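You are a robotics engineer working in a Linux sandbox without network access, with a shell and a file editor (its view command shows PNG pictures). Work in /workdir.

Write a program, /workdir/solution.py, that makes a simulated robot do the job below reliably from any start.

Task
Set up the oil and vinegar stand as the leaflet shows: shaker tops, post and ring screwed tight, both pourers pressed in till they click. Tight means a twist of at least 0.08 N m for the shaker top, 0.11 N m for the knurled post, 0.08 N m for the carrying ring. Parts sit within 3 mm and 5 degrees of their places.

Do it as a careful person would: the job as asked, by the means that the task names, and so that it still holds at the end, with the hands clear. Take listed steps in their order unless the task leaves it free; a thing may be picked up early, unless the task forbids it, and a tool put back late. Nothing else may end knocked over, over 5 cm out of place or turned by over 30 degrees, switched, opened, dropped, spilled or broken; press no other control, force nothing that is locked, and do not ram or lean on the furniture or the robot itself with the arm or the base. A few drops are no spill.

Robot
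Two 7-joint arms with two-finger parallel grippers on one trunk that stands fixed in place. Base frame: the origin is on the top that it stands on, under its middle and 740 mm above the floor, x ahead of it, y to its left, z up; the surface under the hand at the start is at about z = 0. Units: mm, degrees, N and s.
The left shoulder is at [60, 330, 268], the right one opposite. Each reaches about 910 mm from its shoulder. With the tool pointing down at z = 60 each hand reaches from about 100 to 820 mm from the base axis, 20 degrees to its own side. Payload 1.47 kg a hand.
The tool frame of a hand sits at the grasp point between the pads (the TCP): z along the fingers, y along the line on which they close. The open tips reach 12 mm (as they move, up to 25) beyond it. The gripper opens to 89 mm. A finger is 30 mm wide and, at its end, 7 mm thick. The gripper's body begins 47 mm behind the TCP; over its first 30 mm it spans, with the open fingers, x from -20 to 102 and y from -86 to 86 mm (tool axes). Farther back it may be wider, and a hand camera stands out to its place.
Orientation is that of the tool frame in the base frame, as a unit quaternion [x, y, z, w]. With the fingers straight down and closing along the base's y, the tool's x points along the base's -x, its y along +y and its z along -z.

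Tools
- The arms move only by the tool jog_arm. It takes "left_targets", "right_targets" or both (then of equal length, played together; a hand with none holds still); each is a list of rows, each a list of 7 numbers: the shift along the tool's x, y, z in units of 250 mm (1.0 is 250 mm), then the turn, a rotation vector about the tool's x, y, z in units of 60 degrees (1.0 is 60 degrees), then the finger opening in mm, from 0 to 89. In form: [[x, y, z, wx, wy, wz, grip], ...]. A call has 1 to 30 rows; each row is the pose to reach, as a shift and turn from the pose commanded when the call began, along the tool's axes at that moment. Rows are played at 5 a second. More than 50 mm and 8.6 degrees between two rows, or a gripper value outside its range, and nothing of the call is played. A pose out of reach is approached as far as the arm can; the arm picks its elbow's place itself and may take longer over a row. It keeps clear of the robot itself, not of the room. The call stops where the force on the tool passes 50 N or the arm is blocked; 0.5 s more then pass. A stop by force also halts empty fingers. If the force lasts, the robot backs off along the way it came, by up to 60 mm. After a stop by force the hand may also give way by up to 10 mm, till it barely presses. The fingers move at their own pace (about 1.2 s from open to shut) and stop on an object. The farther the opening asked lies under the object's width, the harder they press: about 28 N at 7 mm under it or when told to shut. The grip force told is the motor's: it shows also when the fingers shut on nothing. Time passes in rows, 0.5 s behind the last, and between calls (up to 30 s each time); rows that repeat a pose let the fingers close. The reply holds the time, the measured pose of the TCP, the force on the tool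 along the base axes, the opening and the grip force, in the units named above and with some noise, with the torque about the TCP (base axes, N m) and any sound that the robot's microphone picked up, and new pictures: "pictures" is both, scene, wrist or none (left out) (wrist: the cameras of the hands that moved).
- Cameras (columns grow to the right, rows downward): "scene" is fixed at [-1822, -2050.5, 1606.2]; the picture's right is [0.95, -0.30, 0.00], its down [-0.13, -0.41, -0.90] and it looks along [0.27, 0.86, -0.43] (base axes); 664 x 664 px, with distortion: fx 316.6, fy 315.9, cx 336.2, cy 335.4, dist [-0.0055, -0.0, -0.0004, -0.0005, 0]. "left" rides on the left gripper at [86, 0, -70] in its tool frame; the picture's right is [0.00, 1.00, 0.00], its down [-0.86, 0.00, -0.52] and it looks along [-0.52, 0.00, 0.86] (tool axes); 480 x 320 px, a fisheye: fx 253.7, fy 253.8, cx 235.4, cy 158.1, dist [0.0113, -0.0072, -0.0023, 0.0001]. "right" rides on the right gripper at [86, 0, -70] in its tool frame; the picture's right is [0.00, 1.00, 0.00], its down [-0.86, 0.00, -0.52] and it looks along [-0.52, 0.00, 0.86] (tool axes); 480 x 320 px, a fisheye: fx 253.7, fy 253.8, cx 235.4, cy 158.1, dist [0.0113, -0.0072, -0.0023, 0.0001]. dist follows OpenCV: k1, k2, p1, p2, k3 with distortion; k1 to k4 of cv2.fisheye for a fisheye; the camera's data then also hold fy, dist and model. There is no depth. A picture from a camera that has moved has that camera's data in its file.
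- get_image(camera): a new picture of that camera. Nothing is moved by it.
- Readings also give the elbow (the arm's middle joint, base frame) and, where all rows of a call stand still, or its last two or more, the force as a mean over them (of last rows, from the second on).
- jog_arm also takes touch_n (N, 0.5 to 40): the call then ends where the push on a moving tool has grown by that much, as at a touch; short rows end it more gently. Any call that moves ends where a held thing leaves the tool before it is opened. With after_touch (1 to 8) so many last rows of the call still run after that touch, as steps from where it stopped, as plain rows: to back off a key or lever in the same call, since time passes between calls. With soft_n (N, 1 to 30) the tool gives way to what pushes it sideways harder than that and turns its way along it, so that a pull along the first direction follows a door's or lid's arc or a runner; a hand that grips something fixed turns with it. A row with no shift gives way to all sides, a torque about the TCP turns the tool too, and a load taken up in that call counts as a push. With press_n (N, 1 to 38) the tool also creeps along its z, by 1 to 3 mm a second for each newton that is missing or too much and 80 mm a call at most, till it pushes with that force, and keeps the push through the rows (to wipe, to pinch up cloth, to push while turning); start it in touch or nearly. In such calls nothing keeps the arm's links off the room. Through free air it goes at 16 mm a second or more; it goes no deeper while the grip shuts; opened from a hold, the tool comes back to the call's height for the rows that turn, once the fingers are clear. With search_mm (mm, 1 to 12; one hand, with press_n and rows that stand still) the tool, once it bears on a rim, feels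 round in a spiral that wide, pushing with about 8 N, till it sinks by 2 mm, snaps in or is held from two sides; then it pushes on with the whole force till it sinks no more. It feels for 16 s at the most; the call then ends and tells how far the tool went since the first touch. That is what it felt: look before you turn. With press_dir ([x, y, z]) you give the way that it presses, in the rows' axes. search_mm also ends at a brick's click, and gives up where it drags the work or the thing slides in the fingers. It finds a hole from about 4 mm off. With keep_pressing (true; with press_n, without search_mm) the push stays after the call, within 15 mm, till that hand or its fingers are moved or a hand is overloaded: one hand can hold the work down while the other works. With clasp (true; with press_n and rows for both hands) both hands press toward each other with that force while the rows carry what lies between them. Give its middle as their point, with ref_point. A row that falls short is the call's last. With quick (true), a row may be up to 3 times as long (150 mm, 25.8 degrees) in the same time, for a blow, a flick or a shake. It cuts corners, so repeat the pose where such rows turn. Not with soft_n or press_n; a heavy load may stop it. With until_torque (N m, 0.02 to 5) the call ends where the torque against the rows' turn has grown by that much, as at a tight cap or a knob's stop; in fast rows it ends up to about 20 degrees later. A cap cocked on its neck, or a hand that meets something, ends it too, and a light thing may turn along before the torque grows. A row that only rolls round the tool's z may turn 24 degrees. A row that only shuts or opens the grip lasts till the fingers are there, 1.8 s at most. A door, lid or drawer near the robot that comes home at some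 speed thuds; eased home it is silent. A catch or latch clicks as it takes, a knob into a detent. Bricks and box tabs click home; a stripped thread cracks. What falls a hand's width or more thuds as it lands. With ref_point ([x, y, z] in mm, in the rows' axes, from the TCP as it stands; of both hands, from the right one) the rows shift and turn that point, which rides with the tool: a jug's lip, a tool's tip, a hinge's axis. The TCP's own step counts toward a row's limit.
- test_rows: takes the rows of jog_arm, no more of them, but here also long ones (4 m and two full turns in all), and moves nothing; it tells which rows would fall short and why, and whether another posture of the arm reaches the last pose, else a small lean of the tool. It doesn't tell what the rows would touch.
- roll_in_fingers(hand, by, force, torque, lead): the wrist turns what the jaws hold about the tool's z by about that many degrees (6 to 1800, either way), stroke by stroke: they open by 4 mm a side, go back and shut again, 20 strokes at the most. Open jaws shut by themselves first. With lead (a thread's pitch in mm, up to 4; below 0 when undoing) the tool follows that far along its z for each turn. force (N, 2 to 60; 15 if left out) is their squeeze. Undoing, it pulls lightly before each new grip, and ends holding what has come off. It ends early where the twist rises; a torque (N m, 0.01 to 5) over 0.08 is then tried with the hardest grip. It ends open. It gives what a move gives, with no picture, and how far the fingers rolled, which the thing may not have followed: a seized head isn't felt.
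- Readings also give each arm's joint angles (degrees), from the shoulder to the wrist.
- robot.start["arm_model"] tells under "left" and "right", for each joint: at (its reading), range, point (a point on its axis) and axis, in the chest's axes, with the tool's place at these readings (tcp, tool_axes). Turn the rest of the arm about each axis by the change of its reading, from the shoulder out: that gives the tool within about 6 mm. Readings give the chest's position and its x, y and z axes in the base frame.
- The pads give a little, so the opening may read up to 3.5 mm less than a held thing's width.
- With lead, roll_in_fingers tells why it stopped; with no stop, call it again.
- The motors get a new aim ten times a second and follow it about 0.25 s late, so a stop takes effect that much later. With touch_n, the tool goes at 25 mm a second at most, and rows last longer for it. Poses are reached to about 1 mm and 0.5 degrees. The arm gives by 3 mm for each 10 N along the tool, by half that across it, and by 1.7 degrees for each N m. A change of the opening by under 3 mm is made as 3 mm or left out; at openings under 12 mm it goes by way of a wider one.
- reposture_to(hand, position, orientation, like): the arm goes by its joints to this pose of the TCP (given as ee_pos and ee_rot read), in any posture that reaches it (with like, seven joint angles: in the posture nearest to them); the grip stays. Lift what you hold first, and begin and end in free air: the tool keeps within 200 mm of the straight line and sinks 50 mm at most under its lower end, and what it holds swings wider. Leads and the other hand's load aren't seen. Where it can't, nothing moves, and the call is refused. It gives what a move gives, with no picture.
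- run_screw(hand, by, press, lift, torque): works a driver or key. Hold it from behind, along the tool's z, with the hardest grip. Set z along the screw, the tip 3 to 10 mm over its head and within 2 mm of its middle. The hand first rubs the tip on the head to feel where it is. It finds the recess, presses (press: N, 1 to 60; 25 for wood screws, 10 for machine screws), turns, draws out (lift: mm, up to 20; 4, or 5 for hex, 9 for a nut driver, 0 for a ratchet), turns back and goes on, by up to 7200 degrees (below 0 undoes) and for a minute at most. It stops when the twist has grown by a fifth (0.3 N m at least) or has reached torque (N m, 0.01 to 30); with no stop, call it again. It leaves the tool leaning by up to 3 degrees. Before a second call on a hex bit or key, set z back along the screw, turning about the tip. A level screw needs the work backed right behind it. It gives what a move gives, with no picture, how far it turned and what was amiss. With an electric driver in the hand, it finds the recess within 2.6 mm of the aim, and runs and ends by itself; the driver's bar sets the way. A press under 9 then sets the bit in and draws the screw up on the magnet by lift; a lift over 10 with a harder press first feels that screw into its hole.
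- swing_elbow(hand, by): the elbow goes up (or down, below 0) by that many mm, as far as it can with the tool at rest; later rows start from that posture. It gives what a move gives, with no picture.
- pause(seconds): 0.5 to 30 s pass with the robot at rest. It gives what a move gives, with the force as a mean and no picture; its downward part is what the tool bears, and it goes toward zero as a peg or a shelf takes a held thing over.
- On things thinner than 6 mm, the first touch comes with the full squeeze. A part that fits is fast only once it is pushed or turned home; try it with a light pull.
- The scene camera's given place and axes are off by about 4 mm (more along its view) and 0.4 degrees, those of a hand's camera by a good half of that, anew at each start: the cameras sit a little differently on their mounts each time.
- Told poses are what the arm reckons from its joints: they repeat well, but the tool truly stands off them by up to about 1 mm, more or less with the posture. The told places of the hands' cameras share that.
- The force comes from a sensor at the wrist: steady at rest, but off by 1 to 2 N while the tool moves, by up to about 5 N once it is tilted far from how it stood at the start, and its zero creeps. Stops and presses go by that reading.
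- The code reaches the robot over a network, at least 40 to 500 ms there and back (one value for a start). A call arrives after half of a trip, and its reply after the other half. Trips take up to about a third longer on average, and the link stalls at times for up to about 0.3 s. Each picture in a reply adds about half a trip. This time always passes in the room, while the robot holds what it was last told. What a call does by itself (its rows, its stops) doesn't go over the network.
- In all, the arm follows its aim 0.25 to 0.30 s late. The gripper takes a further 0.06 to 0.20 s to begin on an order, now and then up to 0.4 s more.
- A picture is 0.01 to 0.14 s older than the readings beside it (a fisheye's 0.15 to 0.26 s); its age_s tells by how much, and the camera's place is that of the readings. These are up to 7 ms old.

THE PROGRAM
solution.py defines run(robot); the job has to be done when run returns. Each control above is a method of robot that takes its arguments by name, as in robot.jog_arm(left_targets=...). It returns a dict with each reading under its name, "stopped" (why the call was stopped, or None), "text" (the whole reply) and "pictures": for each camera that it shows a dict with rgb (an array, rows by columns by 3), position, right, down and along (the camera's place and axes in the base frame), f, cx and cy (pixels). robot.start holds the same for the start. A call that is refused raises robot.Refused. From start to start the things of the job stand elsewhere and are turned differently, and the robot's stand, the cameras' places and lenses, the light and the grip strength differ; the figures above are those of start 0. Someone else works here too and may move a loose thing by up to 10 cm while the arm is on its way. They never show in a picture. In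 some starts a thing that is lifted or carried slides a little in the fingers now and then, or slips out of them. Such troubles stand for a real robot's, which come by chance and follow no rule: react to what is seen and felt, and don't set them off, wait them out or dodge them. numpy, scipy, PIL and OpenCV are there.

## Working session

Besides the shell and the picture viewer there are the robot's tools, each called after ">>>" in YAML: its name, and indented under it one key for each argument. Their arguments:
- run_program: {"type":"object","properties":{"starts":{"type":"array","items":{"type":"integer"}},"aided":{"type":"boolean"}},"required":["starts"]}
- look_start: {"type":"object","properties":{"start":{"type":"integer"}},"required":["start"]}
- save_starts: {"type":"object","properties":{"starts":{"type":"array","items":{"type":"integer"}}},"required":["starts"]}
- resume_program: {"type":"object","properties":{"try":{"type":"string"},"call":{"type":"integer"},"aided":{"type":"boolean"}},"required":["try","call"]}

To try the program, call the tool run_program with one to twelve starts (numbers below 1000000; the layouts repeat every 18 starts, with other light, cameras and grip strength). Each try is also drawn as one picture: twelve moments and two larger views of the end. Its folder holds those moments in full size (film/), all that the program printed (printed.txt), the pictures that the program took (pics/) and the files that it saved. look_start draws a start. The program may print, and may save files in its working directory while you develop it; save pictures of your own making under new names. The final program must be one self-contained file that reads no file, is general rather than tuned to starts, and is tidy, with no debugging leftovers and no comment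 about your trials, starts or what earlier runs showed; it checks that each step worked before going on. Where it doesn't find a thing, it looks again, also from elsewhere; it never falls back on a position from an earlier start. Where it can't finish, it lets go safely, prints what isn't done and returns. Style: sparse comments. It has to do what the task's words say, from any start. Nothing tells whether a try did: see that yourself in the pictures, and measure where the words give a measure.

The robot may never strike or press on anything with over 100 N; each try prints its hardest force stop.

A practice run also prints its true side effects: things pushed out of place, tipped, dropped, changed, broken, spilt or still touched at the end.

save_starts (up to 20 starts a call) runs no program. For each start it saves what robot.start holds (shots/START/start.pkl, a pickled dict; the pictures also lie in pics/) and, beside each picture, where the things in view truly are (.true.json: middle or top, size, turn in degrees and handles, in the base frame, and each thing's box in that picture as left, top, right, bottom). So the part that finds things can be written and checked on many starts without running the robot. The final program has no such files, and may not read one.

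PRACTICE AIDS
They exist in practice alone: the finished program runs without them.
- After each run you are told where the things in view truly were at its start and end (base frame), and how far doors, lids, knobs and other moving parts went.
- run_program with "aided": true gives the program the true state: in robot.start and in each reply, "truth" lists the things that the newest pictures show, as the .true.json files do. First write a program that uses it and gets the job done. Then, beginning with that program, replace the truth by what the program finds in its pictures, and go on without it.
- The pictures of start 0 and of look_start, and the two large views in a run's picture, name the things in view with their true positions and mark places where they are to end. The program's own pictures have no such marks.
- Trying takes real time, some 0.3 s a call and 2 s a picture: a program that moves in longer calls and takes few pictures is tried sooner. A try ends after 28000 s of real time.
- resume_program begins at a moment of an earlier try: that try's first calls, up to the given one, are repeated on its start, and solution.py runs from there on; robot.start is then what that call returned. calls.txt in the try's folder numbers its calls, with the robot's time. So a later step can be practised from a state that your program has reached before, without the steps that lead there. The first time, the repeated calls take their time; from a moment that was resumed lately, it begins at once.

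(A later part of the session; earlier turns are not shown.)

```bash
cd /workdir; cat src/a_geom.py src/b_shapes.py src/c_arm.py
```

```text
"""Sets up the oil and vinegar stand: finds the parts with the hand cameras, then fits them in the leaflet's order."""
from collections import namedtuple
from copy import copy

import cv2
import numpy as np
from scipy.sparse.csgraph import dijkstra
from scipy.spatial.distance import cdist
from scipy.spatial.transform import Rotation

HANDS = ('left', 'right')
OPEN = 89.0
FRONT, WALL = -390, 490  # the table's edges, from the middle of the stand
UP = np.array([0, 0, 1.])
RNG = np.random.default_rng(0)


class Trouble(Exception):
    """A step did not go as planned."""


# ---------------------------------------------------------------- poses (4 x 4, mm and degrees)

def unit(v):
    return v / (np.linalg.norm(v, axis=-1, keepdims=True) + 1e-12)


def frame(position=(0, 0, 0), turn=(0, 0, 0)):
    position, turn = np.broadcast_arrays(np.asarray(position, float), np.asarray(turn, float))
    T = np.tile(np.eye(4), turn.shape[:-1] + (1, 1))
    T[..., :3, :3] = Rotation.from_rotvec(np.radians(turn).reshape(-1, 3)).as_matrix().reshape(turn.shape + (3,))
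    T[..., :3, 3] = position
    return T


def at(x=0, y=0, z=0):
    return frame(np.stack(np.broadcast_arrays(x, y, z), -1))


def rot_y(angle):
    return frame(turn=np.multiply.outer(angle, [0, 1, 0]))


def rot_z(angle):
    return frame(turn=np.multiply.outer(angle, [0, 0, 1]))


def turn_of(T):
    return Rotation.from_matrix(T[..., :3, :3]).as_rotvec(degrees=True)


def inv(T):
    return np.linalg.inv(T)


def apply(T, points):
    return points @ np.swapaxes(T[..., :3, :3], -1, -2) + T[..., None, :3, 3]


def length(v):
    return np.linalg.norm(v, axis=-1)


def angle_between(a, b):
    return np.degrees(np.arccos(np.clip(np.sum(unit(a) * unit(b), -1), -1, 1)))


def pointing_down(yaw, pitch=0):
    """A positive pitch raises the camera's side of the hand."""
    return rot_z(yaw) @ rot_y(180 + np.asarray(pitch))


def between(A, B, step, angle):
    """Poses on the straight way from A to B, without A."""
    D = inv(A) @ B
    shift, turn = D[:3, 3], turn_of(D)
    n = int(max(length(shift) / step, length(turn) / angle)) + 1
    share = np.arange(1, n + 1)[:, None] / n
    return A @ frame(share * shift, share * turn)


# ---------------------------------------------------------------- shapes

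WHITE, BLACK, GREEN, RED, BRASS, WOOD, TABLE, FINGER, HOLE, UNSEEN, INNER = range(11)
# How a material stands out at its outline: the change of red, green and blue. The first four take any contrast.
OUTLINED = (FINGER,)
TINTS = np.zeros((11, 3))
TINTS[[BRASS, WOOD, FINGER, HOLE]] = [.7, .7, -1.4], [1.4, -.7, -.7], [-.6, -.6, -.6], [-.6, -.6, -.6]


def slab(x0, x1, y0, y1, z0, z1, kind=WHITE):
    """A solid is an upright box or cone: middle x, y, z, half sizes, lower and upper radius, material."""
    return [(x0 + x1) / 2, (y0 + y1) / 2, (z0 + z1) / 2, abs(x1 - x0) / 2, abs(y1 - y0) / 2, (z1 - z0) / 2, 0, 0, kind]


def square(half, z0, z1, kind=WHITE, x=0, y=0):
    return slab(x - half, x + half, y - half, y + half, z0, z1, kind)


def drum(r, z0, z1, kind=WHITE, x=0, y=0):
    return [x, y, (z0 + z1) / 2, 0, 0, (z1 - z0) / 2, r, r, kind]


def cones(outline, kind=WHITE):
    return [[0, 0, (z0 + z1) / 2, 0, 0, (z1 - z0) / 2, r0, r1, kind] for (r0, z0), (r1, z1) in zip(outline, outline[1:])]


def distance_to(solids, points):
    d = points[:, None] - solids[:, :3]
    radius = solids[:, 6] + (solids[:, 7] - solids[:, 6]) * np.clip(.5 + .5 * d[..., 2] / solids[:, 5], 0, 1)
    dx, dy, dz = np.moveaxis(np.abs(d) - solids[:, 3:6], -1, 0)
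    across = np.hypot(np.maximum(dx, 0), np.maximum(dy, 0)) + np.minimum(np.maximum(dx, dy), 0) - radius
    return (np.hypot(np.maximum(across, 0), np.maximum(dz, 0)) + np.minimum(np.maximum(across, dz), 0)).min(-1)


def along_line(a, b, spacing):
    n = max(1, int(length(b - a) / spacing))
    return a + (np.arange(n)[:, None] + .5) / n * (b - a)


def round_about(radius, spacing):
    a = np.linspace(0, 2 * np.pi, max(8, int(2 * np.pi * radius / spacing)), endpoint=False)
    return np.c_[np.cos(a), np.sin(a), 0 * a]


def on_solids(solids, turns, heights):
    """Points on the walls of the solids, at so many turns round them and at heights from -1 to 1."""
    ring = np.c_[np.cos(2 * np.pi * turns), np.sin(2 * np.pi * turns), 0 * turns]
    radius = solids[..., 6] + (heights + 1) / 2 * (solids[..., 7] - solids[..., 6])
    box = ring / np.abs(ring).max(1, keepdims=True) + heights[:, None] * UP
    return solids[..., :3] + ring * radius[..., None] + box * solids[..., 3:6]


def solid_edges(solid, eye, spacing):
    """Rows of point, direction, outward direction and material along the edges of a solid that face the eye.
    A solid that hardly tapers has a rim at its wider end, a true cone has none."""
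    middle, (a, b, c, r0, r1), kind = solid[:3], solid[3:8], int(solid[8])
    creases, lines = [], []
    if a:
        corners = middle + np.array([[a, b, 0], [-a, b, 0], [-a, -b, 0], [a, -b, 0]])
        for p, q in zip(corners, np.roll(corners, 1, 0)):
            face = unit(np.cross(UP, q - p))
            creases += [(along_line(p, q, spacing) + c * end, face, end) for end in (UP, -UP)]
            creases.append((along_line(p - c * UP, p + c * UP, spacing), face, unit(p - q)))
    else:
        if abs(r1 - r0) < .2:
            ring = round_about(r0, spacing)
            creases += [(middle + r * ring + c * end, ring, end) for r, end in ((r1, UP), (r0, -UP)) if r == max(r0, r1)]
        e = eye - middle
        cosine = ((r0 + r1) / 2 + e[2] * (r1 - r0) / (2 * c)) / (np.hypot(*e[:2]) + 1e-9)
        for sign in (1, -1) if abs(cosine) < .98 else ():
            heading = np.arctan2(e[1], e[0]) + sign * np.arccos(cosine)
            side = np.array([np.cos(heading), np.sin(heading), 0])
            p, q = middle - c * UP + r0 * side, middle + c * UP + r1 * side
            lines.append((along_line(p, q, spacing), unit(q - p), side))
    for points, one, two in creases:
        points, one, two = np.broadcast_arrays(points, one, two)
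        facing = [np.sum((eye - points) * face, 1) > 0 for face in (one, two)]
        keep = facing[0] ^ facing[1] if kind in OUTLINED else facing[0] | facing[1]
        lines.append((points[keep], np.cross(one, two)[keep], one[keep] if kind == HOLE else (one + two)[keep]))
    return [np.hstack(np.broadcast_arrays(*line, kind))[:, :10] for line in lines]


class Thing:
    """A rigid thing made of solids, and perhaps a hoop (radius, wire radius, height) in its x-z plane.
    It may ride on a host. Its pose is None while it is not found. It counts as found in one of its rests
    when a share of its edges as great as its sharpness shows in the pictures."""
    host = hoop = None
    rests, hunches = [at()], []
    sharpness, handled, front = .6, False, FRONT

    def __init__(self, name, solids, pose=None):
        self.name, self.solids, self.local, hoop = name, np.array(solids, float), pose, self.hoop
        self.hull = self.solids
        if hoop:
            outer = hoop[0] + hoop[1]
            self.hull = np.vstack([self.solids, slab(-outer, outer, -hoop[1], hoop[1], hoop[2] - outer, hoop[2] + outer, BRASS)])
        half = self.hull[:, 3:6] + self.hull[:, 6:8].max(1, keepdims=True) * [1, 1, 0]
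        self.low, self.high = (self.hull[:, :3] - half).min(0), (self.hull[:, :3] + half).max(0)
        self.shell = on_solids(self.hull[:, None], np.tile(np.arange(16) / 16, 3), np.repeat([-1, 0, 1], 16))
        self.skin, self.skin_kinds = self.spread_skin(length(half) * np.where(self.hull[:, 8] <= TABLE, 1, 1e-6))

    def spread_skin(self, shares, n=64):
        """Points spread evenly just under the surface, and their materials."""
        i = np.arange(n)
        solids = self.hull[np.searchsorted(np.cumsum(shares) / shares.sum(), (i + .5) / n)]
        solids[:, 3:8] = np.maximum(.96 * solids[:, 3:8] - 1, solids[:, 3:8] / 2)
        points = on_solids(solids, i * .618, np.clip(4 * (i * .414 % 1) - 2, -1, 1))
        if self.hoop:
            on_hoop = solids[:, 3] > 0
            points[on_hoop] = self.hoop[0] * round_about(on_hoop.sum(), 6.28)[:, [0, 2, 1]] + [0, 0, self.hoop[2]]
        return points, solids[:, 8].astype(int)

    @property
    def pose(self):
        if self.host is None:
            return self.local
        return None if self.host.pose is None else self.host.pose @ self.local

    @pose.setter
    def pose(self, pose):
        self.local = pose if self.host is None else inv(self.host.pose) @ pose

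    def place_on(self, base):
        """The pose on a thing that carries this one, directly or not; None if it does not."""
        if self is base:
            return at()
        below = self.host.place_on(base) if isinstance(self.host, Thing) else None
        return None if below is None else below @ self.local

    def ride_on(self, host):
        pose, self.host = self.pose, host
        self.pose = pose

    @property
    def middle(self):
        return apply(self.pose, (self.low + self.high)[None] / 2)[0]

    def distance(self, points, far=100, solids=None):
        local = apply(inv(self.pose), points.reshape(-1, 3))
        near = ((local > self.low - far) & (local < self.high + far)).all(1)
        d = np.full(len(local), 1e3)
        d[near] = distance_to(self.hull if solids is None else solids, local[near])
        return d.reshape(points.shape[:-1])

    def hides(self, points, eye):
        middle, size = self.middle, length(self.high - self.low) / 2
        way = unit(eye - points)
        nearest = np.sum((middle - points) * way, 1)
        passing = length(points + nearest[:, None] * way - middle) < size
        steps = np.maximum(nearest[passing, None] - size, 0) + np.linspace(1, 2 * size, int(min(size, 70)))
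        steps = np.minimum(steps, length(eye - points[passing])[:, None])
        hidden = np.zeros(len(points), bool)
        samples = points[passing, None] + steps[..., None] * way[passing, None]
        hidden[passing] = (self.distance(samples, 0, self.solids) < -.3).any(1)
        return hidden

    def edges(self, eye, spacing):
        out = [line for solid in self.solids if solid[8] not in (TABLE, UNSEEN) for line in solid_edges(solid, eye, spacing)]
        if self.hoop:
            ring = round_about(self.hoop[0], spacing)[:, [0, 2, 1]]
            core, tangent = ring * self.hoop[0] + [0, 0, self.hoop[2]], np.cross(ring, [0, 1, 0])
            for side in np.multiply.outer([1, -1], unit(np.cross(tangent, eye - core))):
                out.append(np.hstack(np.broadcast_arrays(core + self.hoop[1] * side, tangent, side, BRASS))[:, :10])
        return np.vstack(out)

    def balls(self):
        out = []
        for x, y, z, a, b, c, r0, r1, _ in self.hull:
            r = max(a, b, r0, r1)
            if c > 2:
                out += [[x, y, z + dz, r] for dz in np.linspace(-1, 1, int(c / r) + 1) * max(c - r, 0)]
        return np.array(out)


class Ground:
    """The table with things on it, as a map of heights."""

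    def __init__(self, things):
        self.heights = np.zeros((2000, 2000), np.float32)
        for points in sorted((p for thing in things for p in apply(thing.pose, thing.shell)), key=lambda p: p[:, 2].max()):
            cv2.fillConvexPoly(self.heights, cv2.convexHull(np.int32(points[:, :2] + 1000)), points[:, 2].max())

    def depth(self, points):
        """How far the points lie under the surface."""
        x, y = np.moveaxis(np.int32(points[..., :2] + 1000).clip(0, 1999), -1, 0)
        return self.heights[y, x] - points[..., 2]

    def settle(self, thing, poses):
        return at(z=self.depth(apply(poses, thing.skin)).max(-1) + 1) @ poses


def tip_reach(opening):
    """How far the finger tips lie beyond the TCP."""
    return np.sqrt(55 ** 2 - (opening / 2 - 9) ** 2) - 30


FINGER_ENDS = [slab(-15.35, 14.15, side * 44.9 + .3, side * 52.5 + .3, -7, 11, FINGER) for side in (1, -1)]


def hand_solids(opening):
    tip, y = tip_reach(opening), opening / 2
    return [slab(-22, 22, -50, 50, -120, -58)] + [solid for side in (1, -1) for solid in (
        slab(-16.5, 16.5, side * (y - .5), side * (y + 12), tip - 50, tip + 1),
        slab(-20, 20, side * (y + 1), side * (y + 44), tip - 110, tip - 42))]


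def hand_balls(opening):
    tip, y = tip_reach(opening), opening / 2
    finger = [[x, y + 3.5, tip - 3.5, 3.5] for x in (-12, 0, 12)]
    finger += [[x, y + 6.5, tip - dz, 7] for x in (-9, 9) for dz in (18, 32, 46)]
    finger += [[0, y + 12, tip - 58, 15], [0, y + 31, tip - 73, 16], [0, 30, -68, 24], [0, 22, -110, 32]]
    body = [[0, 0, -68, 24], [-38, 0, -101, 24], [88, 0, -80, 24], [58, 0, -110, 18], [0, 0, -155, 48],
            [0, 0, -205, 42], [0, 0, -250, 45]]
    return np.vstack([finger, np.multiply(finger, [1, -1, 1, 1]), body])


# ---------------------------------------------------------------- arms

FOLDED = np.array([0, -45, 0, 125, 0, 100, 0.])


class Arm:
    """One arm's kinematics, with the third joint kept still (at zero the elbow is up), and its jog commands."""

    def __init__(self, robot, side, readings):
        self.robot, self.side, self.readings = robot, side, readings
        model = readings['arm_model'][side]
        chest = at(*readings['chest position'])
        chest[:3, :3] = np.transpose(readings['chest axes'])
        self.zero = np.array(model['at'])
        self.limits = np.array(model['range']) + [4, -4]
        self.limits[5, 0] = 12
        self.points = apply(chest, np.array(model['point']))
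        self.axes = unit(np.array(model['axis']) @ chest[:3, :3].T)
        self.cross = np.cross(np.eye(3), self.axes[:, None])
        tool = at(*model['tcp'])
        tool[:3, :3] = np.transpose(model['tool_axes'])
        self.tool = chest @ tool
        self.base = self.points[0] * [1, 1, 0]
        self.outward = np.sign(self.forward(FOLDED[None])[2][0, 3, 1] * self.base[1])
        self.aim, self.grip = self.pose, min(self.width, OPEN)
        self.load = self.hold = self.held_width = None
        self.heard = ''
        self.parked, self.failed = FOLDED, np.zeros((0, 7))

    def read(self, name):
        return np.array(self.readings[f'{self.side}_{name}'], float)

    @property
    def pose(self):
        return frame(self.read('ee_pos'), Rotation.from_quat(self.read('ee_rot')).as_rotvec(degrees=True))

    @property
    def joints(self):
        return self.read('joint angles')

    @property
    def width(self):
        return float(self.read('width'))

    def forward(self, q):
        """Tool poses, joint points and joint axes for rows of joint angles."""
        a = np.radians(q - self.zero)[:, :, None, None]
        turns = np.eye(3) + np.sin(a) * self.cross + (1 - np.cos(a)) * (self.cross @ self.cross)
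        T = np.tile(np.eye(4), (len(q), 1, 1))
        points, axes = np.empty((2, len(q), 7, 3))
        R, t = T[:, :3, :3], T[:, :3, 3]
        for i in range(7):
            points[:, i], axes[:, i] = R @ self.points[i] + t, R @ self.axes[i]
            R[:] = R @ turns[:, i]
            t[:] = points[:, i] - R @ self.points[i]
        return T @ self.tool, points, axes

    def facing(self, points):
        d = points - self.base
        return np.degrees(np.arctan2(d[..., 1], d[..., 0])) * np.sign(self.axes[0, 2])

    def solve(self, poses, seed=None):
        """Joint angles for the poses, and which of the poses are within reach."""
        poses = poses.reshape(-1, 4, 4)
        q = np.zeros((len(poses), 7)) + ([0, 0, 0, 105, 0, 75, 0] if seed is None else seed)
        if seed is None:
            q[:, 0] = self.facing(poses[:, :3, 3] - 250 * poses[:, :3, 2])
            T, _, axes = self.forward(q)
            D = inv(T) @ poses
            roll = np.degrees(np.arctan2(D[:, 1, 0] - D[:, 0, 1], D[:, 0, 0] + D[:, 1, 1]))
            q[:, 6] = roll * np.sign(np.sum(axes[:, 6] * T[:, :3, 2], 1))
        left = np.arange(len(q))
        for _ in range(25):
            if not len(left):
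                break
            T, points, axes = self.forward(q[left])
            miss = np.hstack([(poses[left, :3, 3] - T[:, :3, 3]) / 300, np.radians(turn_of(poses[left] @ inv(T)))])
            J = np.concatenate([np.cross(axes, T[:, None, :3, 3] - points) / 300, axes], 2)
            J[:, 2] = 0
            step = (J @ np.linalg.solve(J.transpose(0, 2, 1) @ J + 2e-3 * np.eye(6), miss[..., None]))[..., 0]
            q[left] += np.degrees(step / np.maximum(1, 2 * np.abs(step).max(1, keepdims=True)))
            left = left[np.abs(miss).max(1) > 5e-4]
        q = (q + 180) % 360 - 180
        ok = self.allows(q)
        ok[left] = False
        return q, ok

    def allows(self, q):
        return ((q > self.limits[:, 0]) & (q < self.limits[:, 1])).all(-1) & (q[..., 3] > 24)

    def shuns(self, q):
        """Whether the postures are close to one that the arm failed to take."""
        return (np.abs(q[:, None] - self.failed)[..., :6].max(-1) < 8).any(1)

    def links(self, q):
        """Tool poses, and balls round the upper arm and the forearm; the last two are housings that stand out sideways."""
        T, points, axes = self.forward(q)
        shoulder, elbow, wrist = points[:, 1], points[:, 3], points[:, 5]
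        bend = wrist + axes[:, 4] * np.sum((elbow - wrist) * axes[:, 4], 1, keepdims=True)
        centres = [wrist + (bend - wrist) * k for k in (0, .2, .4, .6, .8, 1)]
        centres += [elbow, points[:, 2], (points[:, 2] + shoulder) / 2, (wrist + T[:, :3, 3] - 247 * T[:, :3, 2]) / 2]
        centres += [elbow + 62 * self.outward * axes[:, 3], bend + 35 * self.outward * axes[:, 3]]
        return T, np.stack(centres, 1), np.array([55, 48, 48, 50, 50, 50, 62, 62, 68, 52, 48, 48.])

    def balls(self, q, opening, load=None):
        T, centres, radii = self.links(q)
        hand = hand_balls(opening) if load is None else np.vstack([hand_balls(opening), load])
        return np.hstack([centres, apply(T, hand[:, :3])]), np.r_[radii, hand[:, 3]]

    def load_balls(self):
        if self.load is None:
            return None
        balls = self.load.balls()
        return np.c_[apply(self.load.local, balls[:, :3]), balls[:, 3]]

    def spill_angle(self, q):
        if self.load is None or not self.load.spills:
            return np.zeros(len(q))
        return angle_between((self.forward(q)[0] @ self.load.local)[:, :3, 2], UP)

    def levelled(self, q):
        """Postures near to these in which an open vessel in the hand stands upright."""
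        if not self.spill_angle(q).any():
            return q
        poses = self.forward(q)[0]
        axis = (poses @ self.load.local)[:, :3, 2]
        righting = frame(turn=unit(np.cross(axis, UP)) * angle_between(axis, UP)[:, None])
        poses[:, :3, :3] = (righting @ poses)[:, :3, :3]
        q, ok = self.solve(poses, q)
        return q[ok]

    def call(self, tool, **options):
        try:
            reply = getattr(self.robot, tool)(**options)
        except self.robot.Refused as refusal:
            raise Trouble(f'{tool} was refused: {refusal}')
        self.readings.update(reply)
        self.heard += str(reply.get('heard', ''))
        return reply

    def lost_load(self):
        return self.load is not None and self.width < self.held_width - 4

    def jog(self, poses, hold=0, **options):
        """Plays the poses as rows. Returns the reply; only a stop that the options ask for is no trouble."""
        D = inv(self.aim) @ poses
        rows = np.c_[D[:, :3, 3] / 250, turn_of(D) / 60, np.full(len(D), self.grip)].tolist()
        reply = self.call('jog_arm', pictures='none', **{f'{self.side}_targets': rows + rows[-1:] * hold}, **options)
        short = any('out of reach' in key for key in reply)
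        self.aim = self.pose if reply['stopped'] or short or 'press_n' in options else poses[-1]
        if reply['stopped'] and not ('asked' in reply['stopped'] or 'press_n' in options) or short:
            raise Trouble(reply['stopped'] or 'out of reach')
        return reply

    def follow(self, poses, hold=0, **options):
        for start in range(0, len(poses), 26):
            reply = self.jog(poses[start:start + 26], hold if start + 26 >= len(poses) else 0, **options)
            if reply['stopped']:
                break
        return reply

    def straight(self, pose, step=25, hold=0, **options):
        return self.follow(between(self.aim, pose, step, 5), hold, **options)

        self.grip = float(np.clip(opening, 0, OPEN))
        return self.jog(self.aim[None])

    def repose(self, q):
        pose = self.forward(q[None])[0][0]
        self.failed = np.vstack([self.failed, q])
        reply = self.call('reposture_to', hand=self.side, position=pose[:3, 3].tolist(), like=q.tolist(),
                          orientation=Rotation.from_matrix(pose[:3, :3]).as_quat().tolist())
        self.failed = self.failed[:-1]
        self.aim = self.pose if reply['stopped'] else pose
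        if reply['stopped'] or self.lost_load():
            raise Trouble(reply['stopped'] or f'the {self.load.name} slipped out')
```

```bash
cd /workdir; cat src/d_view.py src/e_parts.py
```

```text
# ---------------------------------------------------------------- pictures

def told_pose(picture):
    pose = at(*picture['position'])
    pose[:3, :3] = Rotation.from_matrix(np.transpose([picture[k] for k in ('right', 'down', 'along')])).as_matrix()
    return pose


class View:
    """One fisheye picture, with the camera's pose and the things that stood in its way."""

    def __init__(self, picture, pose, blockers=()):
        self.pose, self.blockers = pose, blockers
        self.focal, self.centre = np.array([picture['f'], picture['fy']]), np.array([picture['cx'], picture['cy']])
        self.lens = np.r_[picture['dist'][::-1], 1]
        self.image = 130 * np.log(cv2.GaussianBlur(np.asarray(picture['rgb'], np.float32), (0, 0), .6) + 30)

    @property
    def eye(self):
        return self.pose[:3, 3]

    def project(self, points):
        p = (points - self.eye) @ self.pose[:3, :3]
        r = np.hypot(p[..., 0], p[..., 1]) + 1e-9
        angle = np.arctan2(r, p[..., 2])
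        bent = angle * np.polyval(self.lens, np.minimum(angle, 1.2) ** 2)
        return p[..., :2] * (bent / r)[..., None] * self.focal + self.centre

    def pixels(self):
        return np.dstack(np.indices(self.image.shape[:2])[::-1])

    def rays(self):
        p = (self.pixels() - self.centre) / self.focal
        angle = bent = length(p)[..., None] + 1e-9
        for _ in range(3):
            angle = bent / np.polyval(self.lens, angle ** 2)
        return np.dstack([p * np.sin(angle) / bent, np.cos(angle)]) @ self.pose[:3, :3].T

    def inside(self, uv, border=3):
        size = np.array(self.image.shape[1::-1]) - 1
        return ((uv > border) & (uv < size - border)).all(-1) & (length((uv - self.centre) / self.focal) < 1.04)

    def sample(self, image, uv):
        uv = uv.astype(np.float32)
        return cv2.remap(image, uv[..., 0], uv[..., 1], cv2.INTER_LINEAR, borderMode=cv2.BORDER_REPLICATE)

    def covered(self, things, grow=2, kind=None):
        """The pixels that the things, or their solids of one kind, cover."""
        mask = np.zeros(self.image.shape[:2], np.uint8)
        for thing in things:
            for points in apply(thing.pose, thing.shell if kind is None else thing.shell[thing.hull[:, 8] == kind]):
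                points = points[angle_between(points - self.eye, self.pose[:3, 2]) < 85]
                if len(points) > 2:
                    cv2.fillConvexPoly(mask, cv2.convexHull(np.rint(self.project(points)).astype(np.int32)), 1)
        return cv2.dilate(mask, np.ones((2 * grow + 1,) * 2, np.uint8)) > 0

    def visible_edges(self, thing, others):
        spacing = max(1.5, length(thing.middle - self.eye) / 80)
        edges = thing.edges(apply(inv(thing.pose), self.eye[None])[0], spacing)
        world = apply(thing.pose, edges[:, :3])
        keep = self.inside(self.project(world))
        for blocker in [thing, *self.blockers, *others]:
            keep[keep] = ~blocker.hides(world[keep], self.eye)
        edges = edges[keep]
        uv, normals = self.outline(thing.pose, edges)
        for kind in np.unique(edges[:, 9]) if len(edges) else ():
            alike = self.sample(self.covered([Thing('', thing.solids, thing.pose)], 0, kind).astype(np.uint8), (uv + 2 * normals)[None])[0]
            edges[(edges[:, 9] == kind) & (alike > 0), 9] = INNER
        return edges

    def outline(self, pose, edges):
        """Where the edge points fall, and their outward normals."""
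        points, tangents, outward = np.hsplit(edges[:, :9], 3)
        uv, ahead, out = self.project(apply(pose, np.stack([points, points + .2 * tangents, points + .2 * outward])))
        normals = unit(ahead - uv) @ [[0, 1], [-1, 0]]
        return uv, normals * np.sign(np.sum(normals * (out - uv), 1, keepdims=True))

    def across_edges(self, pose, edges, reach):
        """The edge points' places and normals, and the contrast at half-pixel steps along these."""
        (uv, normals), tints = self.outline(pose, edges), TINTS[edges[:, 9].astype(int)]
        offsets = np.arange(-reach - .5, reach + .75, .5)
        colours = self.sample(self.image, uv[:, None] + offsets[:, None] * normals[:, None])
        if reach < 5:  # on the log scale a blurred edge would shift toward its dark side
            colours = np.exp(colours / 130)
            colours *= 130 / colours.mean(1, keepdims=True)
        drop = colours[:, :-2] - colours[:, 2:]
        plain = np.where(tints.any(1), .3, 1)[:, None] * length(drop)
        return uv, normals, np.maximum(np.sum(drop * tints[:, None], -1), plain)


def nearest_edge(contrast):
    """Offset in pixels and contrast of the best peak near the middle of each row."""
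    n, size = contrast.shape
    offsets = (np.arange(size) - size // 2) / 2
    peak = np.zeros((n, size))
    middle = contrast[:, 1:-1]
    peak[:, 1:-1] = middle * ((middle >= contrast[:, :-2]) & (middle > contrast[:, 2:]))
    best = np.clip(np.argmax(np.sqrt(peak) * np.exp(-offsets ** 2 / 4), 1), 1, size - 2)
    a, b, c = (contrast[np.arange(n), best + k] for k in (-1, 0, 1))
    return offsets[best] + np.clip((c - a) / (4 * (2 * b - a - c) + 1e-6), -.3, .3), peak[np.arange(n), best]


def fit(thing, views, sigma, pivot=None, others=()):
    """Moves the thing, by shifts and turns of about sigma in the pivot's axes, till its edges meet the pictures'.
    Returns the share of its visible edges that found one, or NaN if it is out of sight."""
    pivot = at(*thing.middle) if pivot is None else pivot
    start, sigma, move = inv(pivot) @ thing.pose, np.array(sigma, float), np.zeros(6)

    def posed(moves):
        return pivot @ frame(moves[..., :3] * sigma[:3], moves[..., 3:] * sigma[3:]) @ start

    def measure(reach):
        slopes, contrasts = [], []
        for view, edges in seen:
            uv, normals, contrast = view.across_edges(thing.pose, edges, reach)
            shifted = view.project(apply(posed(move + .01 * np.eye(6)), edges[:, :3]))
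            slopes.append(np.sum((shifted - uv) * normals, -1).T / .01)
            contrasts.append(contrast)
        return np.vstack(slopes), np.vstack(contrasts)

    for spread in (1.1, .3):
        seen = [(view, edges) for view in views if len(edges := view.visible_edges(thing, others))]
        if sum(len(edges) for _, edges in seen) < 12:
            return np.nan
        slopes, contrast = measure(40)
        some = RNG.permutation(len(slopes))[:350]
        slopes, contrast = slopes[some] * spread, contrast[some] / (contrast[some] + 20)
        scale, best = np.sqrt(np.mean(np.sum(slopes ** 2, 1))), np.zeros((1, 6))
        for share in (1, .35, .12):
            blur = np.clip(.5 * share * scale, 1, 5)
            score = cv2.GaussianBlur(contrast, (0, 1), blur) - .7 * cv2.GaussianBlur(contrast, (0, 1), 3 * blur + 4)
            trials = np.vstack([best, best[RNG.integers(len(best), size=1200)] + share * RNG.normal(size=(1200, 6))])
            columns = np.clip(np.rint(2 * trials @ slopes.T + 80).astype(int), 0, 160)
            merit = score[np.arange(len(slopes)), columns].mean(1) - .001 * np.sum((move + spread * trials) ** 2, 1)
            best = trials[np.argsort(-merit)[:10]]
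        move = move + spread * best[0]
        thing.pose = posed(move)
    for _ in range(4):
        slopes, contrast = measure(3)
        offset, strength = nearest_edge(contrast)
        weight = strength / (strength + 15) / (1 + (offset / .6) ** 2) ** 2
        weighted = slopes.T * weight
        move = move + np.linalg.solve(weighted @ slopes + np.eye(6), weighted @ offset - move)
        thing.pose = posed(move)
    inner = np.vstack([edges for _, edges in seen])[:, 9] == INNER
    return np.average((np.abs(offset) < 1) & (strength > 7), weights=np.where(inner, .3, 1))


# ---------------------------------------------------------------- the things of the job

# A part is gripped at spot, where it is width wide, with the finger tips depth beyond that point.
# Pitch 0 is a hand that comes down the spot's z axis; one that comes from the side sits higher by shift.
Hold = namedtuple('Hold', 'spot width depth shift pitches')
FROM_ABOVE = (0, 15, -15, 30, -30, 45, 60, 75, 90, 105)
ANY_WAY = (0, 30, -30, 45, -45, 60, -60, 75, -75, 90, -90, 105, -105, 120, -120, 135, -135, 150, -150, 180)


class Part(Thing):
    """A part with z along its axis and a seat on its base. The first hold serves to fit it, the others only to move
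    it, and finish to drive it home. It enters its seat by overlap and then goes home by travel.
    Its guises are the turns about its axis in which it looks different."""
    rolls = spins = np.arange(0, 360, 15)
    turns = travel = turned = 0
    spills, finish, guises = False, None, [0]

    def __init__(self, name, base, seat, colour=WHITE):
        super().__init__(name, [[*solid[:8], colour if colour == BLACK else solid[8] or colour] for solid in self.solids])
        self.base, self.seat = base, seat


class Shaker(Part):
    solids = [square(17.05, 0, 45.9), drum(12.2, 45.9, 57), drum(9.6, 56, 57, HOLE)]
    holds = [Hold(at(z=37), 34, 9, 0, FROM_ABOVE), Hold(at(z=25), 34, 9, 0, ANY_WAY)]
    rolls = spins = np.arange(0, 360, 90)
    rests = [at(), at(z=17) @ rot_y(90)]
    overlap, spills, sharpness = 16, True, .5


class Top(Part):
    solids = [drum(16, 0, 15), drum(12, 15, 17, UNSEEN)]
    holds = [Hold(at(z=9), 32.8, 5, 14, FROM_ABOVE), Hold(at(z=8), 32.8, 6, 0, ANY_WAY)]
    rests = [at(), at(z=16.5) @ rot_y(90), at(z=17) @ rot_y(180)]
    overlap, turns, travel, finish = 5, 1.5, 3.5, holds[0]


class Post(Part):
    solids = [drum(8.6, 0, 14, BRASS), drum(5.8, 14, 106, BRASS), drum(9.9, 106, 129.5, BRASS),
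              drum(3.1, 129.5, 139.5, BRASS)]
    holds = [Hold(at(z=118), 20, 9, 0, FROM_ABOVE), Hold(at(z=70), 12, 7, 0, ANY_WAY)]
    rests = [at(z=5), at(z=9) @ rot_y(89.4)]
    overlap, turns, travel, sharpness, finish = 7, 3, 4, .53, holds[0]


class Ring(Part):
    solids, hoop = [drum(8.7, 0, 13.5, BRASS), drum(5, 13.5, 18, UNSEEN)], (16.9, 2.8, 36)
    holds = [Hold(at(z=36), 40.7, 6, -5, (98, 90, 82, 105)), Hold(at(z=7), 17.6, 7, 0, ANY_WAY),
             Hold(frame([0, 0, 28], [-8, 0, 0]) @ rot_y(90), 57, 6, 0, (90, -90))]
    rolls, guises = np.array([90, 270]), range(0, 180, 15)
    rests = [at(z=10.6) @ rot_y(98) @ rot_z(90)]
    overlap, turns, travel, sharpness, finish = 6, 3, 4, .52, Hold(at(z=36), 6.5, 4, 0, ())


class Bottle(Part):
    solids = [*cones([(22.45, 0), (22.35, 70), (20.8, 81), (16.1, 89), (10.7, 95), (10.8, 116)]), drum(8.6, 115, 116, HOLE)]
    holds = [Hold(at(z=106), 22, 8, 6, FROM_ABOVE), Hold(at(z=55), 45.5, 12, 0, ANY_WAY)]
    rests = [at(), at(z=23) @ rot_y(90)]
    overlap, spills, sharpness = 20, True, .4


class Pourer(Part):
    solids = [*cones([(5.6, 0), (7.8, 17.4)], WOOD), drum(10.9, 17.4, 28.5), *cones([(3.6, 28.5), (1.5, 62)])]
    holds = [Hold(at(z=23), 21.6, 8, 11, (90, 82, 98, 75, 105)), Hold(at(z=23), 21.6, 8, 0, ANY_WAY),
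             Hold(at(z=31) @ rot_y(90), 62, 8, 0, (0, 180))]
    rests = [at(z=11) @ rot_y(90)]
    overlap, travel, sharpness = 15, 1, .67
    finish = Hold(at(z=28.5), 13, -4, 0, ())


class Leaflet(Thing):
    """A folded sheet that stands like a tent behind the stand; z runs up its front."""
    solids = [slab(-210, 210, 0, 1, 0, 305), slab(-209, 209, 2, 100, 0, 290, UNSEEN), slab(-220, 220, 0, 1, -13, -12, TABLE),
              *(slab(x, x + 1, 0, 1, -10, 150, TABLE) for x in (-221, 220))]
    rests = [frame([0, -95, 0], [-29.5, 0, 0])]
    sharpness, front = .72, 110


SQUARE_SEATS = [(-45.5, -36.2), (45.5, -36.2)]
ROUND_SEATS = [(-58.2, 30), (58.2, 30)]
STUD = (0, 12)
PLINTH = [slab(-100, 100, -70, 70, 17.8, 18.8), slab(-99, 99, -69, 69, 0, 17, UNSEEN),
          drum(3.5, 19, 31.5, BRASS, *STUD),
          *(square(20.2, 19, 36.2, BRASS, *xy) for xy in SQUARE_SEATS),
          *(drum(26.5, 19, 40.2, BRASS, *xy) for xy in ROUND_SEATS)]
BLOCK = [slab(-100, 100, -28, 28, 0, 20, WOOD)]
MAST = [drum(52, 0, 45), drum(38, 45, 92), slab(-105, 72, -25, 25, 90, 110),
        *(slab(-60 - z / 4, 42 - z / 4.5, -20, 20, z, z + 130) for z in range(110, 900, 130))]
```

```bash
cd /workdir; cat src/f_cell.py src/g_find.py
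```

```text
# ---------------------------------------------------------------- getting about

HOVER, RISE, APART = 60, 25, 128
Plan = namedtuple('Plan', 'cost arm pose joints opening hold')


class Cell:
    """The arms, what stands round them, and the ways between."""

    def __init__(self, robot):
        self.readings = dict(robot.start)
        self.arms = [Arm(robot, side, self.readings) for side in HANDS]
        feet = [drum(r, 0, z, WHITE, *arm.base[:2]) for arm in self.arms for r, z in ((67, 18), (52, 215))]
        self.trunk = Thing('trunk', MAST + feet, at())
        self.things = []
        self.floor = self.doubt = 0
        self.table = None
        self.walls = np.array([[0, 1, 0, 480], [0, -1, 0, 480], [-.707, .707, 0, 580], [-.707, -.707, 0, 580]])

    def found(self):
        return [thing for thing in self.things if thing.pose is not None]

    def on_table(self, points, margin=0, front=FRONT):
        if self.table is None:
            return length(points - [300, 0, 0]) < 400 - margin
        x, y, _ = np.moveaxis(apply(inv(self.table), points), -1, 0)
        return np.min([640 - np.abs(x), y - front, WALL - y, points[..., 0] + 130], 0) > margin

    def assembly(self, base):
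        """The base and all that rides on it as one thing, and the found things that are no part of that."""
        places = {thing: place for thing in self.things if (place := thing.place_on(base)) is not None}
        whole = base
        if len(places) > 1:
            whole = Thing(base.name, np.vstack([t.solids + np.r_[p[:3, 3], [0] * 6] for t, p in places.items()]), base.pose)
        return whole, [thing for thing in self.found() if thing not in places]

    def ground(self, without):
        return Ground([self.trunk, *(thing for thing in self.assembly(without)[1] if not isinstance(thing.host, Arm))])

    def other(self, arm):
        return self.arms[arm is self.arms[0]]

    def gaps(self, arm, q, opening, load=None, other=None):
        """The free space round the arm, and round what it holds, for each row of joint angles."""
        centres, radii = arm.balls(q, opening, load)
        d = np.minimum((centres @ self.walls[:, :3].T + self.walls[:, 3]).min(-1), centres[..., 2] - self.floor)
        d += 8 * ((radii < 4) & (d > 4))
        for thing in [self.trunk, *self.found()]:
            if thing is not arm.load:
                d = np.minimum(d, thing.distance(centres))
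        theirs = self.other(arm).links((self.other(arm).joints if other is None else other)[None])
        axis = np.vstack([theirs[1][0, :-2], self.other(arm).points[1], apply(theirs[0], UP * [[0], [-90], [-170]])[0]])
        d = np.minimum(d, cdist(centres.reshape(-1, 3), axis).min(1).reshape(d.shape) - APART)
        return (d - radii * np.where(radii > 15, 1.12, 1)).min(1)

    def set_table(self, plinth):
        """Takes the table to lie in line with the stand, with the wall behind, and finds each arm a rest out of the way."""
        self.table, inward = plinth, -plinth[:3, 1]
        self.walls = np.r_[inward, WALL - inward @ plinth[:3, 3]][None]
        q = np.array([[q1, *fold] for q1 in range(-90, 31, 10) for fold in (FOLDED[1:], (-14, 0, 88, 0, 106, 0))], float)
        for arm in self.arms:
            merit = np.minimum(length(arm.forward(q)[0][:, :2, 3] - plinth[:2, 3]), 520) - np.abs(q[:, 0]) + 2 * q[:, 1]
            arm.parked = q[np.argmax(merit + 20 * np.minimum(self.gaps(arm, q, OPEN, other=FOLDED), 35))]

    def route(self, arm, goal):
        """Joint waypoints to the goal, from a roadmap whose edges are checked only when a shortest way uses them."""
        ends, load = np.array([arm.joints, goal]), arm.load_balls()
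        poses = arm.forward(ends)[0]
        tight = self.gaps(arm, ends, arm.width, load) - 1
        shifts = [at(z=z) @ poses @ at(z=-back) for z, back in ((40, 0), (90, 0), (150, 0), (240, 0), (0, 70), (90, 70))]
        near, ok = arm.solve(np.array(shifts), np.tile(ends, (len(shifts), 1)))
        near = near[ok]

        def clear(q):
            away = np.abs(q[:, None] - ends).max(-1)
            ok = self.gaps(arm, q, arm.width, load) >= np.minimum((tight + margin / 35 * away).min(1), margin)
            return ok & (arm.spill_angle(q) < arm.spill_angle(ends).max() + 20)

        def free(a, b):
            q = np.linspace(a, b, int(np.abs(b - a).max() / 1.5) + 2)
            between_ends = np.abs(q[:, None] - ends).max(-1).min(1) > 15
            return not arm.shuns(q[between_ends]).any() and clear(q[1::7]).all() and clear(q).all()

        for spread, margin in ((12, 22), (30, 22), (20, 14), (50, 14), (20, 7), (50, 7)):
            mixed = ends[0] + RNG.uniform(-.3, 1.3, (120, 1)).clip(0, 1) * (ends[1] - ends[0])
            mixed += spread * RNG.normal([0, -.5, 0, -.3, 0, 0, 0], [1, 1, 0, 1, 1, 1, 1], (120, 7))
            extra = np.vstack([near, arm.levelled(mixed[arm.allows(mixed)])])
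            nodes = np.vstack([ends, extra[clear(extra) & ~arm.shuns(extra)]])
            hands = arm.forward(nodes)[0][:, :3, 3]
            cost = cdist(nodes, nodes, 'chebyshev') + cdist(hands, hands) / 5 + 20
            checked = set()
            for _ in range(400):
                total, after = dijkstra(cost, indices=1, return_predecessors=True)
                if np.isinf(total[0]):
                    break
                path = [0]
                while path[-1] != 1:
                    path.append(after[path[-1]])
                for i, j in zip(path, path[1:]):
                    if (i, j) not in checked and not free(nodes[i], nodes[j]):
                        cost[i, j] = cost[j, i] = 0
                        break
                    checked.add((i, j))
                else:
                    return nodes[path]
        raise Trouble(f'no free way for the {arm.side} arm')

    def travel(self, arm, goal):
        path = self.route(arm, goal)
        for a, b in zip(path, path[1:]):
            for parts in range(1, 9):
                q = np.linspace(a, b, 2 * parts + 1)
                hands = arm.forward(q)[0][:, :3, 3]
                if length(hands[1::2] - (hands[:-1:2] + hands[2::2]) / 2).max() < 35 and np.abs(q[2] - q[0]).max() < 150:
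                    break
            for stop in q[2::2] if np.abs(b - a).max() > .5 else ():
                arm.repose(stop)

    def take_turn(self, arm, goal):
        """Brings the arm to the goal, once the other one is out of the way."""
        other = self.other(arm)
        if other.load is None and np.abs(other.joints - other.parked).max() > 5:
            self.travel(other, other.parked)
        self.travel(arm, goal)

    def rate(self, arm, poses, starts, opening):
        """Joint angles at the starts, and the cost of the straight ways from there to the poses."""
        q, ok = arm.solve(poses)
        begin = q.copy()
        begin[ok], reached = arm.solve(starts[ok], q[ok])
        ok[ok] = reached & (np.abs(begin - q)[ok].max(1) < 40)
        cost = np.full(len(q), np.inf)
        if ok.any():
            gaps = [self.gaps(arm, (q + k * (begin - q))[ok], opening, other=self.other(arm).parked) for k in (0, .3, .6, 1)]
            gap = np.minimum(np.min(gaps, 0), gaps[-1] - 4)
            slack = np.minimum(q[ok] - arm.limits[:, 0], arm.limits[:, 1] - q[ok]).min(1).clip(0, q[ok, 3] - 20)
            cost[ok] = np.where(gap > 1, 60 / np.maximum(gap, 1), np.inf) + 20 / (slack + 2)
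        cost[arm.shuns(begin) | arm.shuns(q)] += 20
        return begin, cost + np.abs(begin - arm.joints).max(1) / 80 + self.doubt * RNG.random(len(q))

    def pick_options(self, arm, part, hold, ground):
        """For each pitch, the best way to take the part, with the finger tips kept off the ground."""
        slides = [0] if hold is part.holds[0] else [0, -10, 10]
        pitch, slide, roll = (a.reshape(-1, len(part.rolls)) for a in np.meshgrid(hold.pitches, slides, part.rolls))
        tip = tip_reach(hold.width)
        poses = part.pose @ hold.spot @ pointing_down(roll, pitch)
        poses = poses @ at(x=slide + hold.shift * np.sin(np.radians(pitch)), z=hold.depth - tip)
        corners = np.array([[x, y * (hold.width / 2 + 7), tip] for x in (-15, 15) for y in (-1, 1)])
        back = (1.5 + ground.depth(apply(poses, corners)).max(-1)).clip(0) / np.maximum(-poses[..., 2, 2], .1)
        poses, ok = poses @ at(z=-back), (back < hold.depth - 2.2) & (poses[..., 2, 2] < .1)
        best = {}
        for spare, extra in ((26, 0), (11, 4)):
            q, cost = np.zeros(ok.shape + (7,)), np.full(ok.shape, np.inf)
            q[ok], cost[ok] = self.rate(arm, poses[ok], poses[ok] @ at(z=-HOVER), hold.width + spare)
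            cost += extra + np.abs(slide) / 3 + angle_between(poses[..., :3, 2], -UP) / 8
            for i, j in enumerate(cost.argmin(1)):
                if cost[i, j] < (best[i].cost if i in best else np.inf):
                    best[i] = Plan(cost[i, j], arm, poses[i, j], q[i, j], hold.width + spare, hold)
        return list(best.values())

    def plan_place(self, arm, part, seats, held, hold):
        """The best of the seats for a part that the tool holds at the pose held, in the part's frame."""
        poses, opening = seats @ held, hold.width + 10
        q, cost = self.rate(arm, poses, at(z=part.overlap + RISE) @ poses, opening)
        ok = np.isfinite(cost)
        cost[ok] += self.rate(arm, poses[ok], poses[ok] @ at(z=-HOVER), opening)[1]
        cost += isinstance(part, Ring) * 8 * (np.abs(seats[:, :3, 0] @ seats[0, :3, 0]) < .99)
        i = cost.argmin()
        return Plan(cost[i] / 2, arm, poses[i], q[i], opening, hold)

    def plan_pick(self, part, seats, holds):
        """The cheapest grasp that also serves to put the part on one of the seats."""
        ground = self.ground(part)
        plans = [pick._replace(cost=pick.cost + self.plan_place(arm, part, seats, inv(part.pose) @ pick.pose, hold).cost)
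                 for arm in self.arms for hold in holds for pick in self.pick_options(arm, part, hold, ground)]
        return min((plan for plan in plans if plan.cost < 70), key=lambda plan: plan.cost, default=None)

    def free_spots(self, part, near):
        """Poses of the part at rest on the table, well away from all else, the nearest first."""
        spots = RNG.uniform([150, -450, 0], [650, 450, 0], (600, 3))
        others = [thing for thing in [self.trunk, *self.found()] if thing is not part]
        room = np.min([thing.distance(spots + [0, 0, 15], 200) for thing in others], 0)
        spots = spots[(room > 45 + part.high[2] / 2) & self.on_table(spots, 130) & (apply(inv(self.table), spots)[:, 1] < 190)]
        for spot in spots[np.argsort(length(spots - near) + 200 * RNG.random(len(spots)))][:30]:
            rests = part.rests[:1] if part.spills else part.rests[isinstance(part, Post):]
            rest = rot_z(RNG.uniform(0, 360)) @ rests[RNG.integers(len(rests))]
            yield at(*spot - apply(rest, [[0, 0, part.high[2] / 2]])[0] * [1, 1, 0]) @ rest

    def plan_detour(self, part, seats):
        """A grasp and a place on the table from which the part is easier to fit."""
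        start, fallback = part.pose, None
        for spot in self.free_spots(part, part.middle):
            stops = spot @ rot_z(part.rolls - part.rolls[0])
            plan = self.plan_pick(part, stops, part.holds)
            if plan:
                part.pose = spot
                onward = self.plan_pick(part, seats, part.holds[:1])
                part.pose = start
                if onward and onward.cost < 35:
                    return plan, stops
                if not fallback or spot[2, 2] > fallback[1][0, 2, 2]:
                    fallback = plan, stops
        return fallback or (None, None)

    def plan_strokes(self, grip, opening):
        """The arm with the widest free range of rolls about a grip from above; these rolls, and their joints."""
        plans = []
        for arm in self.arms:
            rolls = np.arange(0, 360, 6.)
            poses = grip @ rot_z(rolls)
            q, cost = self.rate(arm, poses, poses @ at(z=-HOVER), opening)
            free = np.isfinite(cost) & (cost <= max(25, cost.min() + 8))
            joined = free & np.roll(free, 1) & (np.abs(q - np.roll(q, 1, 0)).max(1) < 20)
            for first in np.nonzero(free & ~joined)[0]:
                n = np.argmin(np.roll(joined, -first - 1)) + 1
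                busy = np.abs(arm.joints - arm.parked).max() > 5
                plans.append((n * (2 if busy else 1), arm, rolls[first] + 6 * np.arange(n), np.roll(q, -first, 0)[:n]))
        if not plans:
            raise Trouble('no room to turn the hand')
        return max(plans, key=lambda plan: plan[0])[1:]


# ---------------------------------------------------------------- finding things

# Lightness, yellowness and redness of each material, counted from the table's, and how much they vary.
TONES = np.float32([[1 / 3, 1 / 3, 1 / 3], [.5, .5, -1], [.65, -1.35, .7]])
MATERIALS = [([40, 27, 0], [45, 9, 5]), ([-145, 11, 3], [38, 11, 6]), ([-90, 67, -44], [42, 28, 20]),
             ([-115, 46, 41], [42, 20, 20]), ([-20, 108, -36], [55, 30, 14]), ([-10, 83, -3], [45, 20, 8])]
COMPASS = round_about(12, 2 * np.pi)[:, :2]


def density(tones, mean, spread):
    spread = np.float32(spread)
    return np.prod((1 + ((tones - np.float32(mean)) / spread) ** 2 / 6) ** -3.5 / spread, -1)


class Evidence:
    """For each pixel of a view and each material: 0.5 if it shows there, -0.5 if not, 0 if known things leave it open."""

    def __init__(self, view, things):
        self.view, self.rays, self.doubtful, self.searched = view, view.rays(), [], set()
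        self.maps = np.zeros(self.rays.shape[:2] + (TABLE + 1,), np.float32)
        ground = view.eye - self.rays * view.eye[2] / np.minimum(self.rays[..., 2:], -.01)
        blocked = view.covered(view.blockers, 3) | ~view.inside(view.pixels(), 1)
        table = (length(ground - [330, 0, 0]) < 420) & (ground[..., 0] > 30) & ~blocked & ~view.covered(things)
        if table.sum() < 1500:
            return
        tones = view.image @ TONES.T
        light, yellow, _ = np.median(tones[table], 0)
        tones -= np.median(tones[table & (tones[..., 1] <= yellow) & (tones[..., 0] > light - 60)], 0)
        weight = np.exp(-length(tones / np.float32([50, 9, 7])) ** 2)
        sums = cv2.GaussianBlur(np.dstack([tones * weight[..., None], weight]), (0, 0), 12)
        local = tones - np.minimum(sums[..., :3] / (sums[..., 3:] + .02), np.float32([70, 9, 9]))
        bare, shaded, scuffed = (density(local, [0, 0, 0], [10, 4, 3]), density(local, [-35, 0, 0], [25, 5, 4]),
                                 density(local, [5, 25, 0], [10, 18, 4]))
        odds = np.dstack([density(tones, *material) for material in MATERIALS] + [4 * bare + shaded + .15 * scuffed])
        self.maps[~blocked] = (odds / (odds.sum(-1, keepdims=True) + 1e-8) - .5)[~blocked]
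        self.doubtful = [thing for thing in things if self.bare_share(thing) > .35]
        for thing in things:
            self.explain(thing)

    def bare_share(self, thing):
        """How much of the thing lies where the picture shows the table."""
        return np.mean(self.lookup(self.view.project(apply(thing.pose, thing.skin[thing.skin_kinds != TABLE])), TABLE) > .2)

    def explain(self, thing):
        """A known thing may hide anything. Other materials than its own count only before the plinth and the block."""
        for kind in np.unique(thing.hull[:, 8]).astype(int):
            unexplained = np.arange(TABLE + 1) != kind
            unexplained[[WOOD, TABLE]] &= kind != BRASS, False
            pixels = self.view.covered([thing], 2, kind)
            self.maps[pixels] = self.maps[pixels].clip(0) * unexplained * (not isinstance(thing, (Leaflet, Part)))

    def lookup(self, uv, kinds):
        u, v = np.moveaxis(np.rint(uv).astype(int), -1, 0)
        return self.maps[v.clip(0, self.maps.shape[0] - 1), u.clip(0, self.maps.shape[1] - 1), kinds]

    def likeness(self, thing, poses):
        """From 0 to 1: whether the thing's materials show where the poses put them, with table round about."""
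        shown = self.lookup(self.view.project(apply(poses, thing.skin)), thing.skin_kinds)
        groups = thing.skin_kinds[:, None] == np.unique(thing.skin_kinds)
        shares = ((shown + .5) * (shown != 0)) @ groups / (np.where(shown == 0, .3, 1) @ groups)
        uv = self.view.project(apply(poses, thing.shell[:, np.r_[0:16:2, 32:48:2]].reshape(-1, 3)))
        margin = 3 + 400 / length(poses[:, None, None, :3, 3] - self.view.eye)
        around = np.take_along_axis(uv, (uv @ COMPASS.T).argmax(1)[..., None], 1) + margin * COMPASS
        return shares.prod(1) ** (1 / shares.shape[1]) * np.sqrt(.5 + self.lookup(around, TABLE).mean(1))

    def guesses(self, thing, rests, n):
        """Poses at rest that put some point of the thing on a pixel of its material."""
        beside = cv2.GaussianBlur(self.maps[..., TABLE] + .5, (0, 0), 5) ** 2 * (self.rays[..., 2] < -.3)
        points = RNG.integers(len(thing.skin), size=n)
        pixels = np.zeros(n, int)
        for kind in np.unique(thing.skin_kinds):
            weight = np.cumsum(self.maps[..., kind].clip(0) * beside, dtype=float)
            these = thing.skin_kinds[points] == kind
            pixels[these] = np.searchsorted(weight, RNG.random(these.sum()) * weight[-1])
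        poses = rot_z(RNG.uniform(0, 360, n)) @ np.array(rests)[RNG.integers(len(rests), size=n)]
        rays, offsets = self.rays.reshape(-1, 3)[pixels], apply(poses, thing.skin[points, None])[:, 0]
        poses[:, :3, 3] += self.view.eye + rays * (offsets[:, 2:] - self.view.eye[2]) / rays[:, 2:] - offsets
        return poses[thing.skin_kinds[points] != TABLE]


def candidates(thing, source, evidence, rests, possible, ground=None):
    """Distinct poses of the thing that suit the source picture, each moved to where it suits all the evidence best.
    With a ground they may lean and lie on what stands there."""
    middle, size = (thing.low + thing.high) / 2, length(thing.high - thing.low)
    if ground:
        rests = frame(turn=RNG.normal(0, 15, (300, 3))) @ np.array(rests)[RNG.integers(len(rests), size=300)]
        rests = at(z=RNG.uniform(0, 22, 300) - apply(rests, thing.skin)[..., 2].min(1)) @ rests
    poses = source.guesses(thing, rests, 16000)
    poses = ground.settle(thing, poses) if ground else poses
    poses = poses[possible(apply(poses, thing.skin[::4]))][:3000]
    scores = source.likeness(thing, poses)
    if not (scores > .1).any():
        return []
    for share, keep, tries in ((1, 40, 25), (.6, 20, 40), (.3, 8, 60), (.15, 4, 80), (.08, 4, 80)):
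        poses = poses[np.argsort(-scores)[:300]]
        places = apply(poses, middle[None])
        crowded = np.tril(cdist(places[:, 0], places[:, 0]) < size / 3, -1).sum(1)
        order = np.argsort(crowded // (keep // 5 + 1), kind='stable')[:keep]
        poses, places, keep = poses[order], places[order], len(order)
        shifts, turns = RNG.normal(size=(2, keep, tries, 3)) * share
        shifts *= (size / 12 + 3) * (1 - UP)
        turns *= 1500 / (size + 20) * (1 if ground else UP)
        turns[..., 2] += 90 * RNG.integers(4, size=(keep, tries)) * (RNG.random((keep, tries)) < .2)
        shifts[:, 0] = turns[:, 0] = 0
        trials = frame(places + shifts, turns * UP) @ frame(turn=turns * (1 - UP)) @ frame(-places) @ poses[:, None]
        trials = ground.settle(thing, trials) if ground else trials
        totals = sum(each.likeness(thing, trials.reshape(-1, 4, 4)) for each in evidence).reshape(keep, tries)
        totals *= possible(apply(trials, thing.skin[::4]))
        poses, scores = trials[np.arange(keep), totals.argmax(1)], totals.max(1)
    return poses[np.argsort(-scores)]
```

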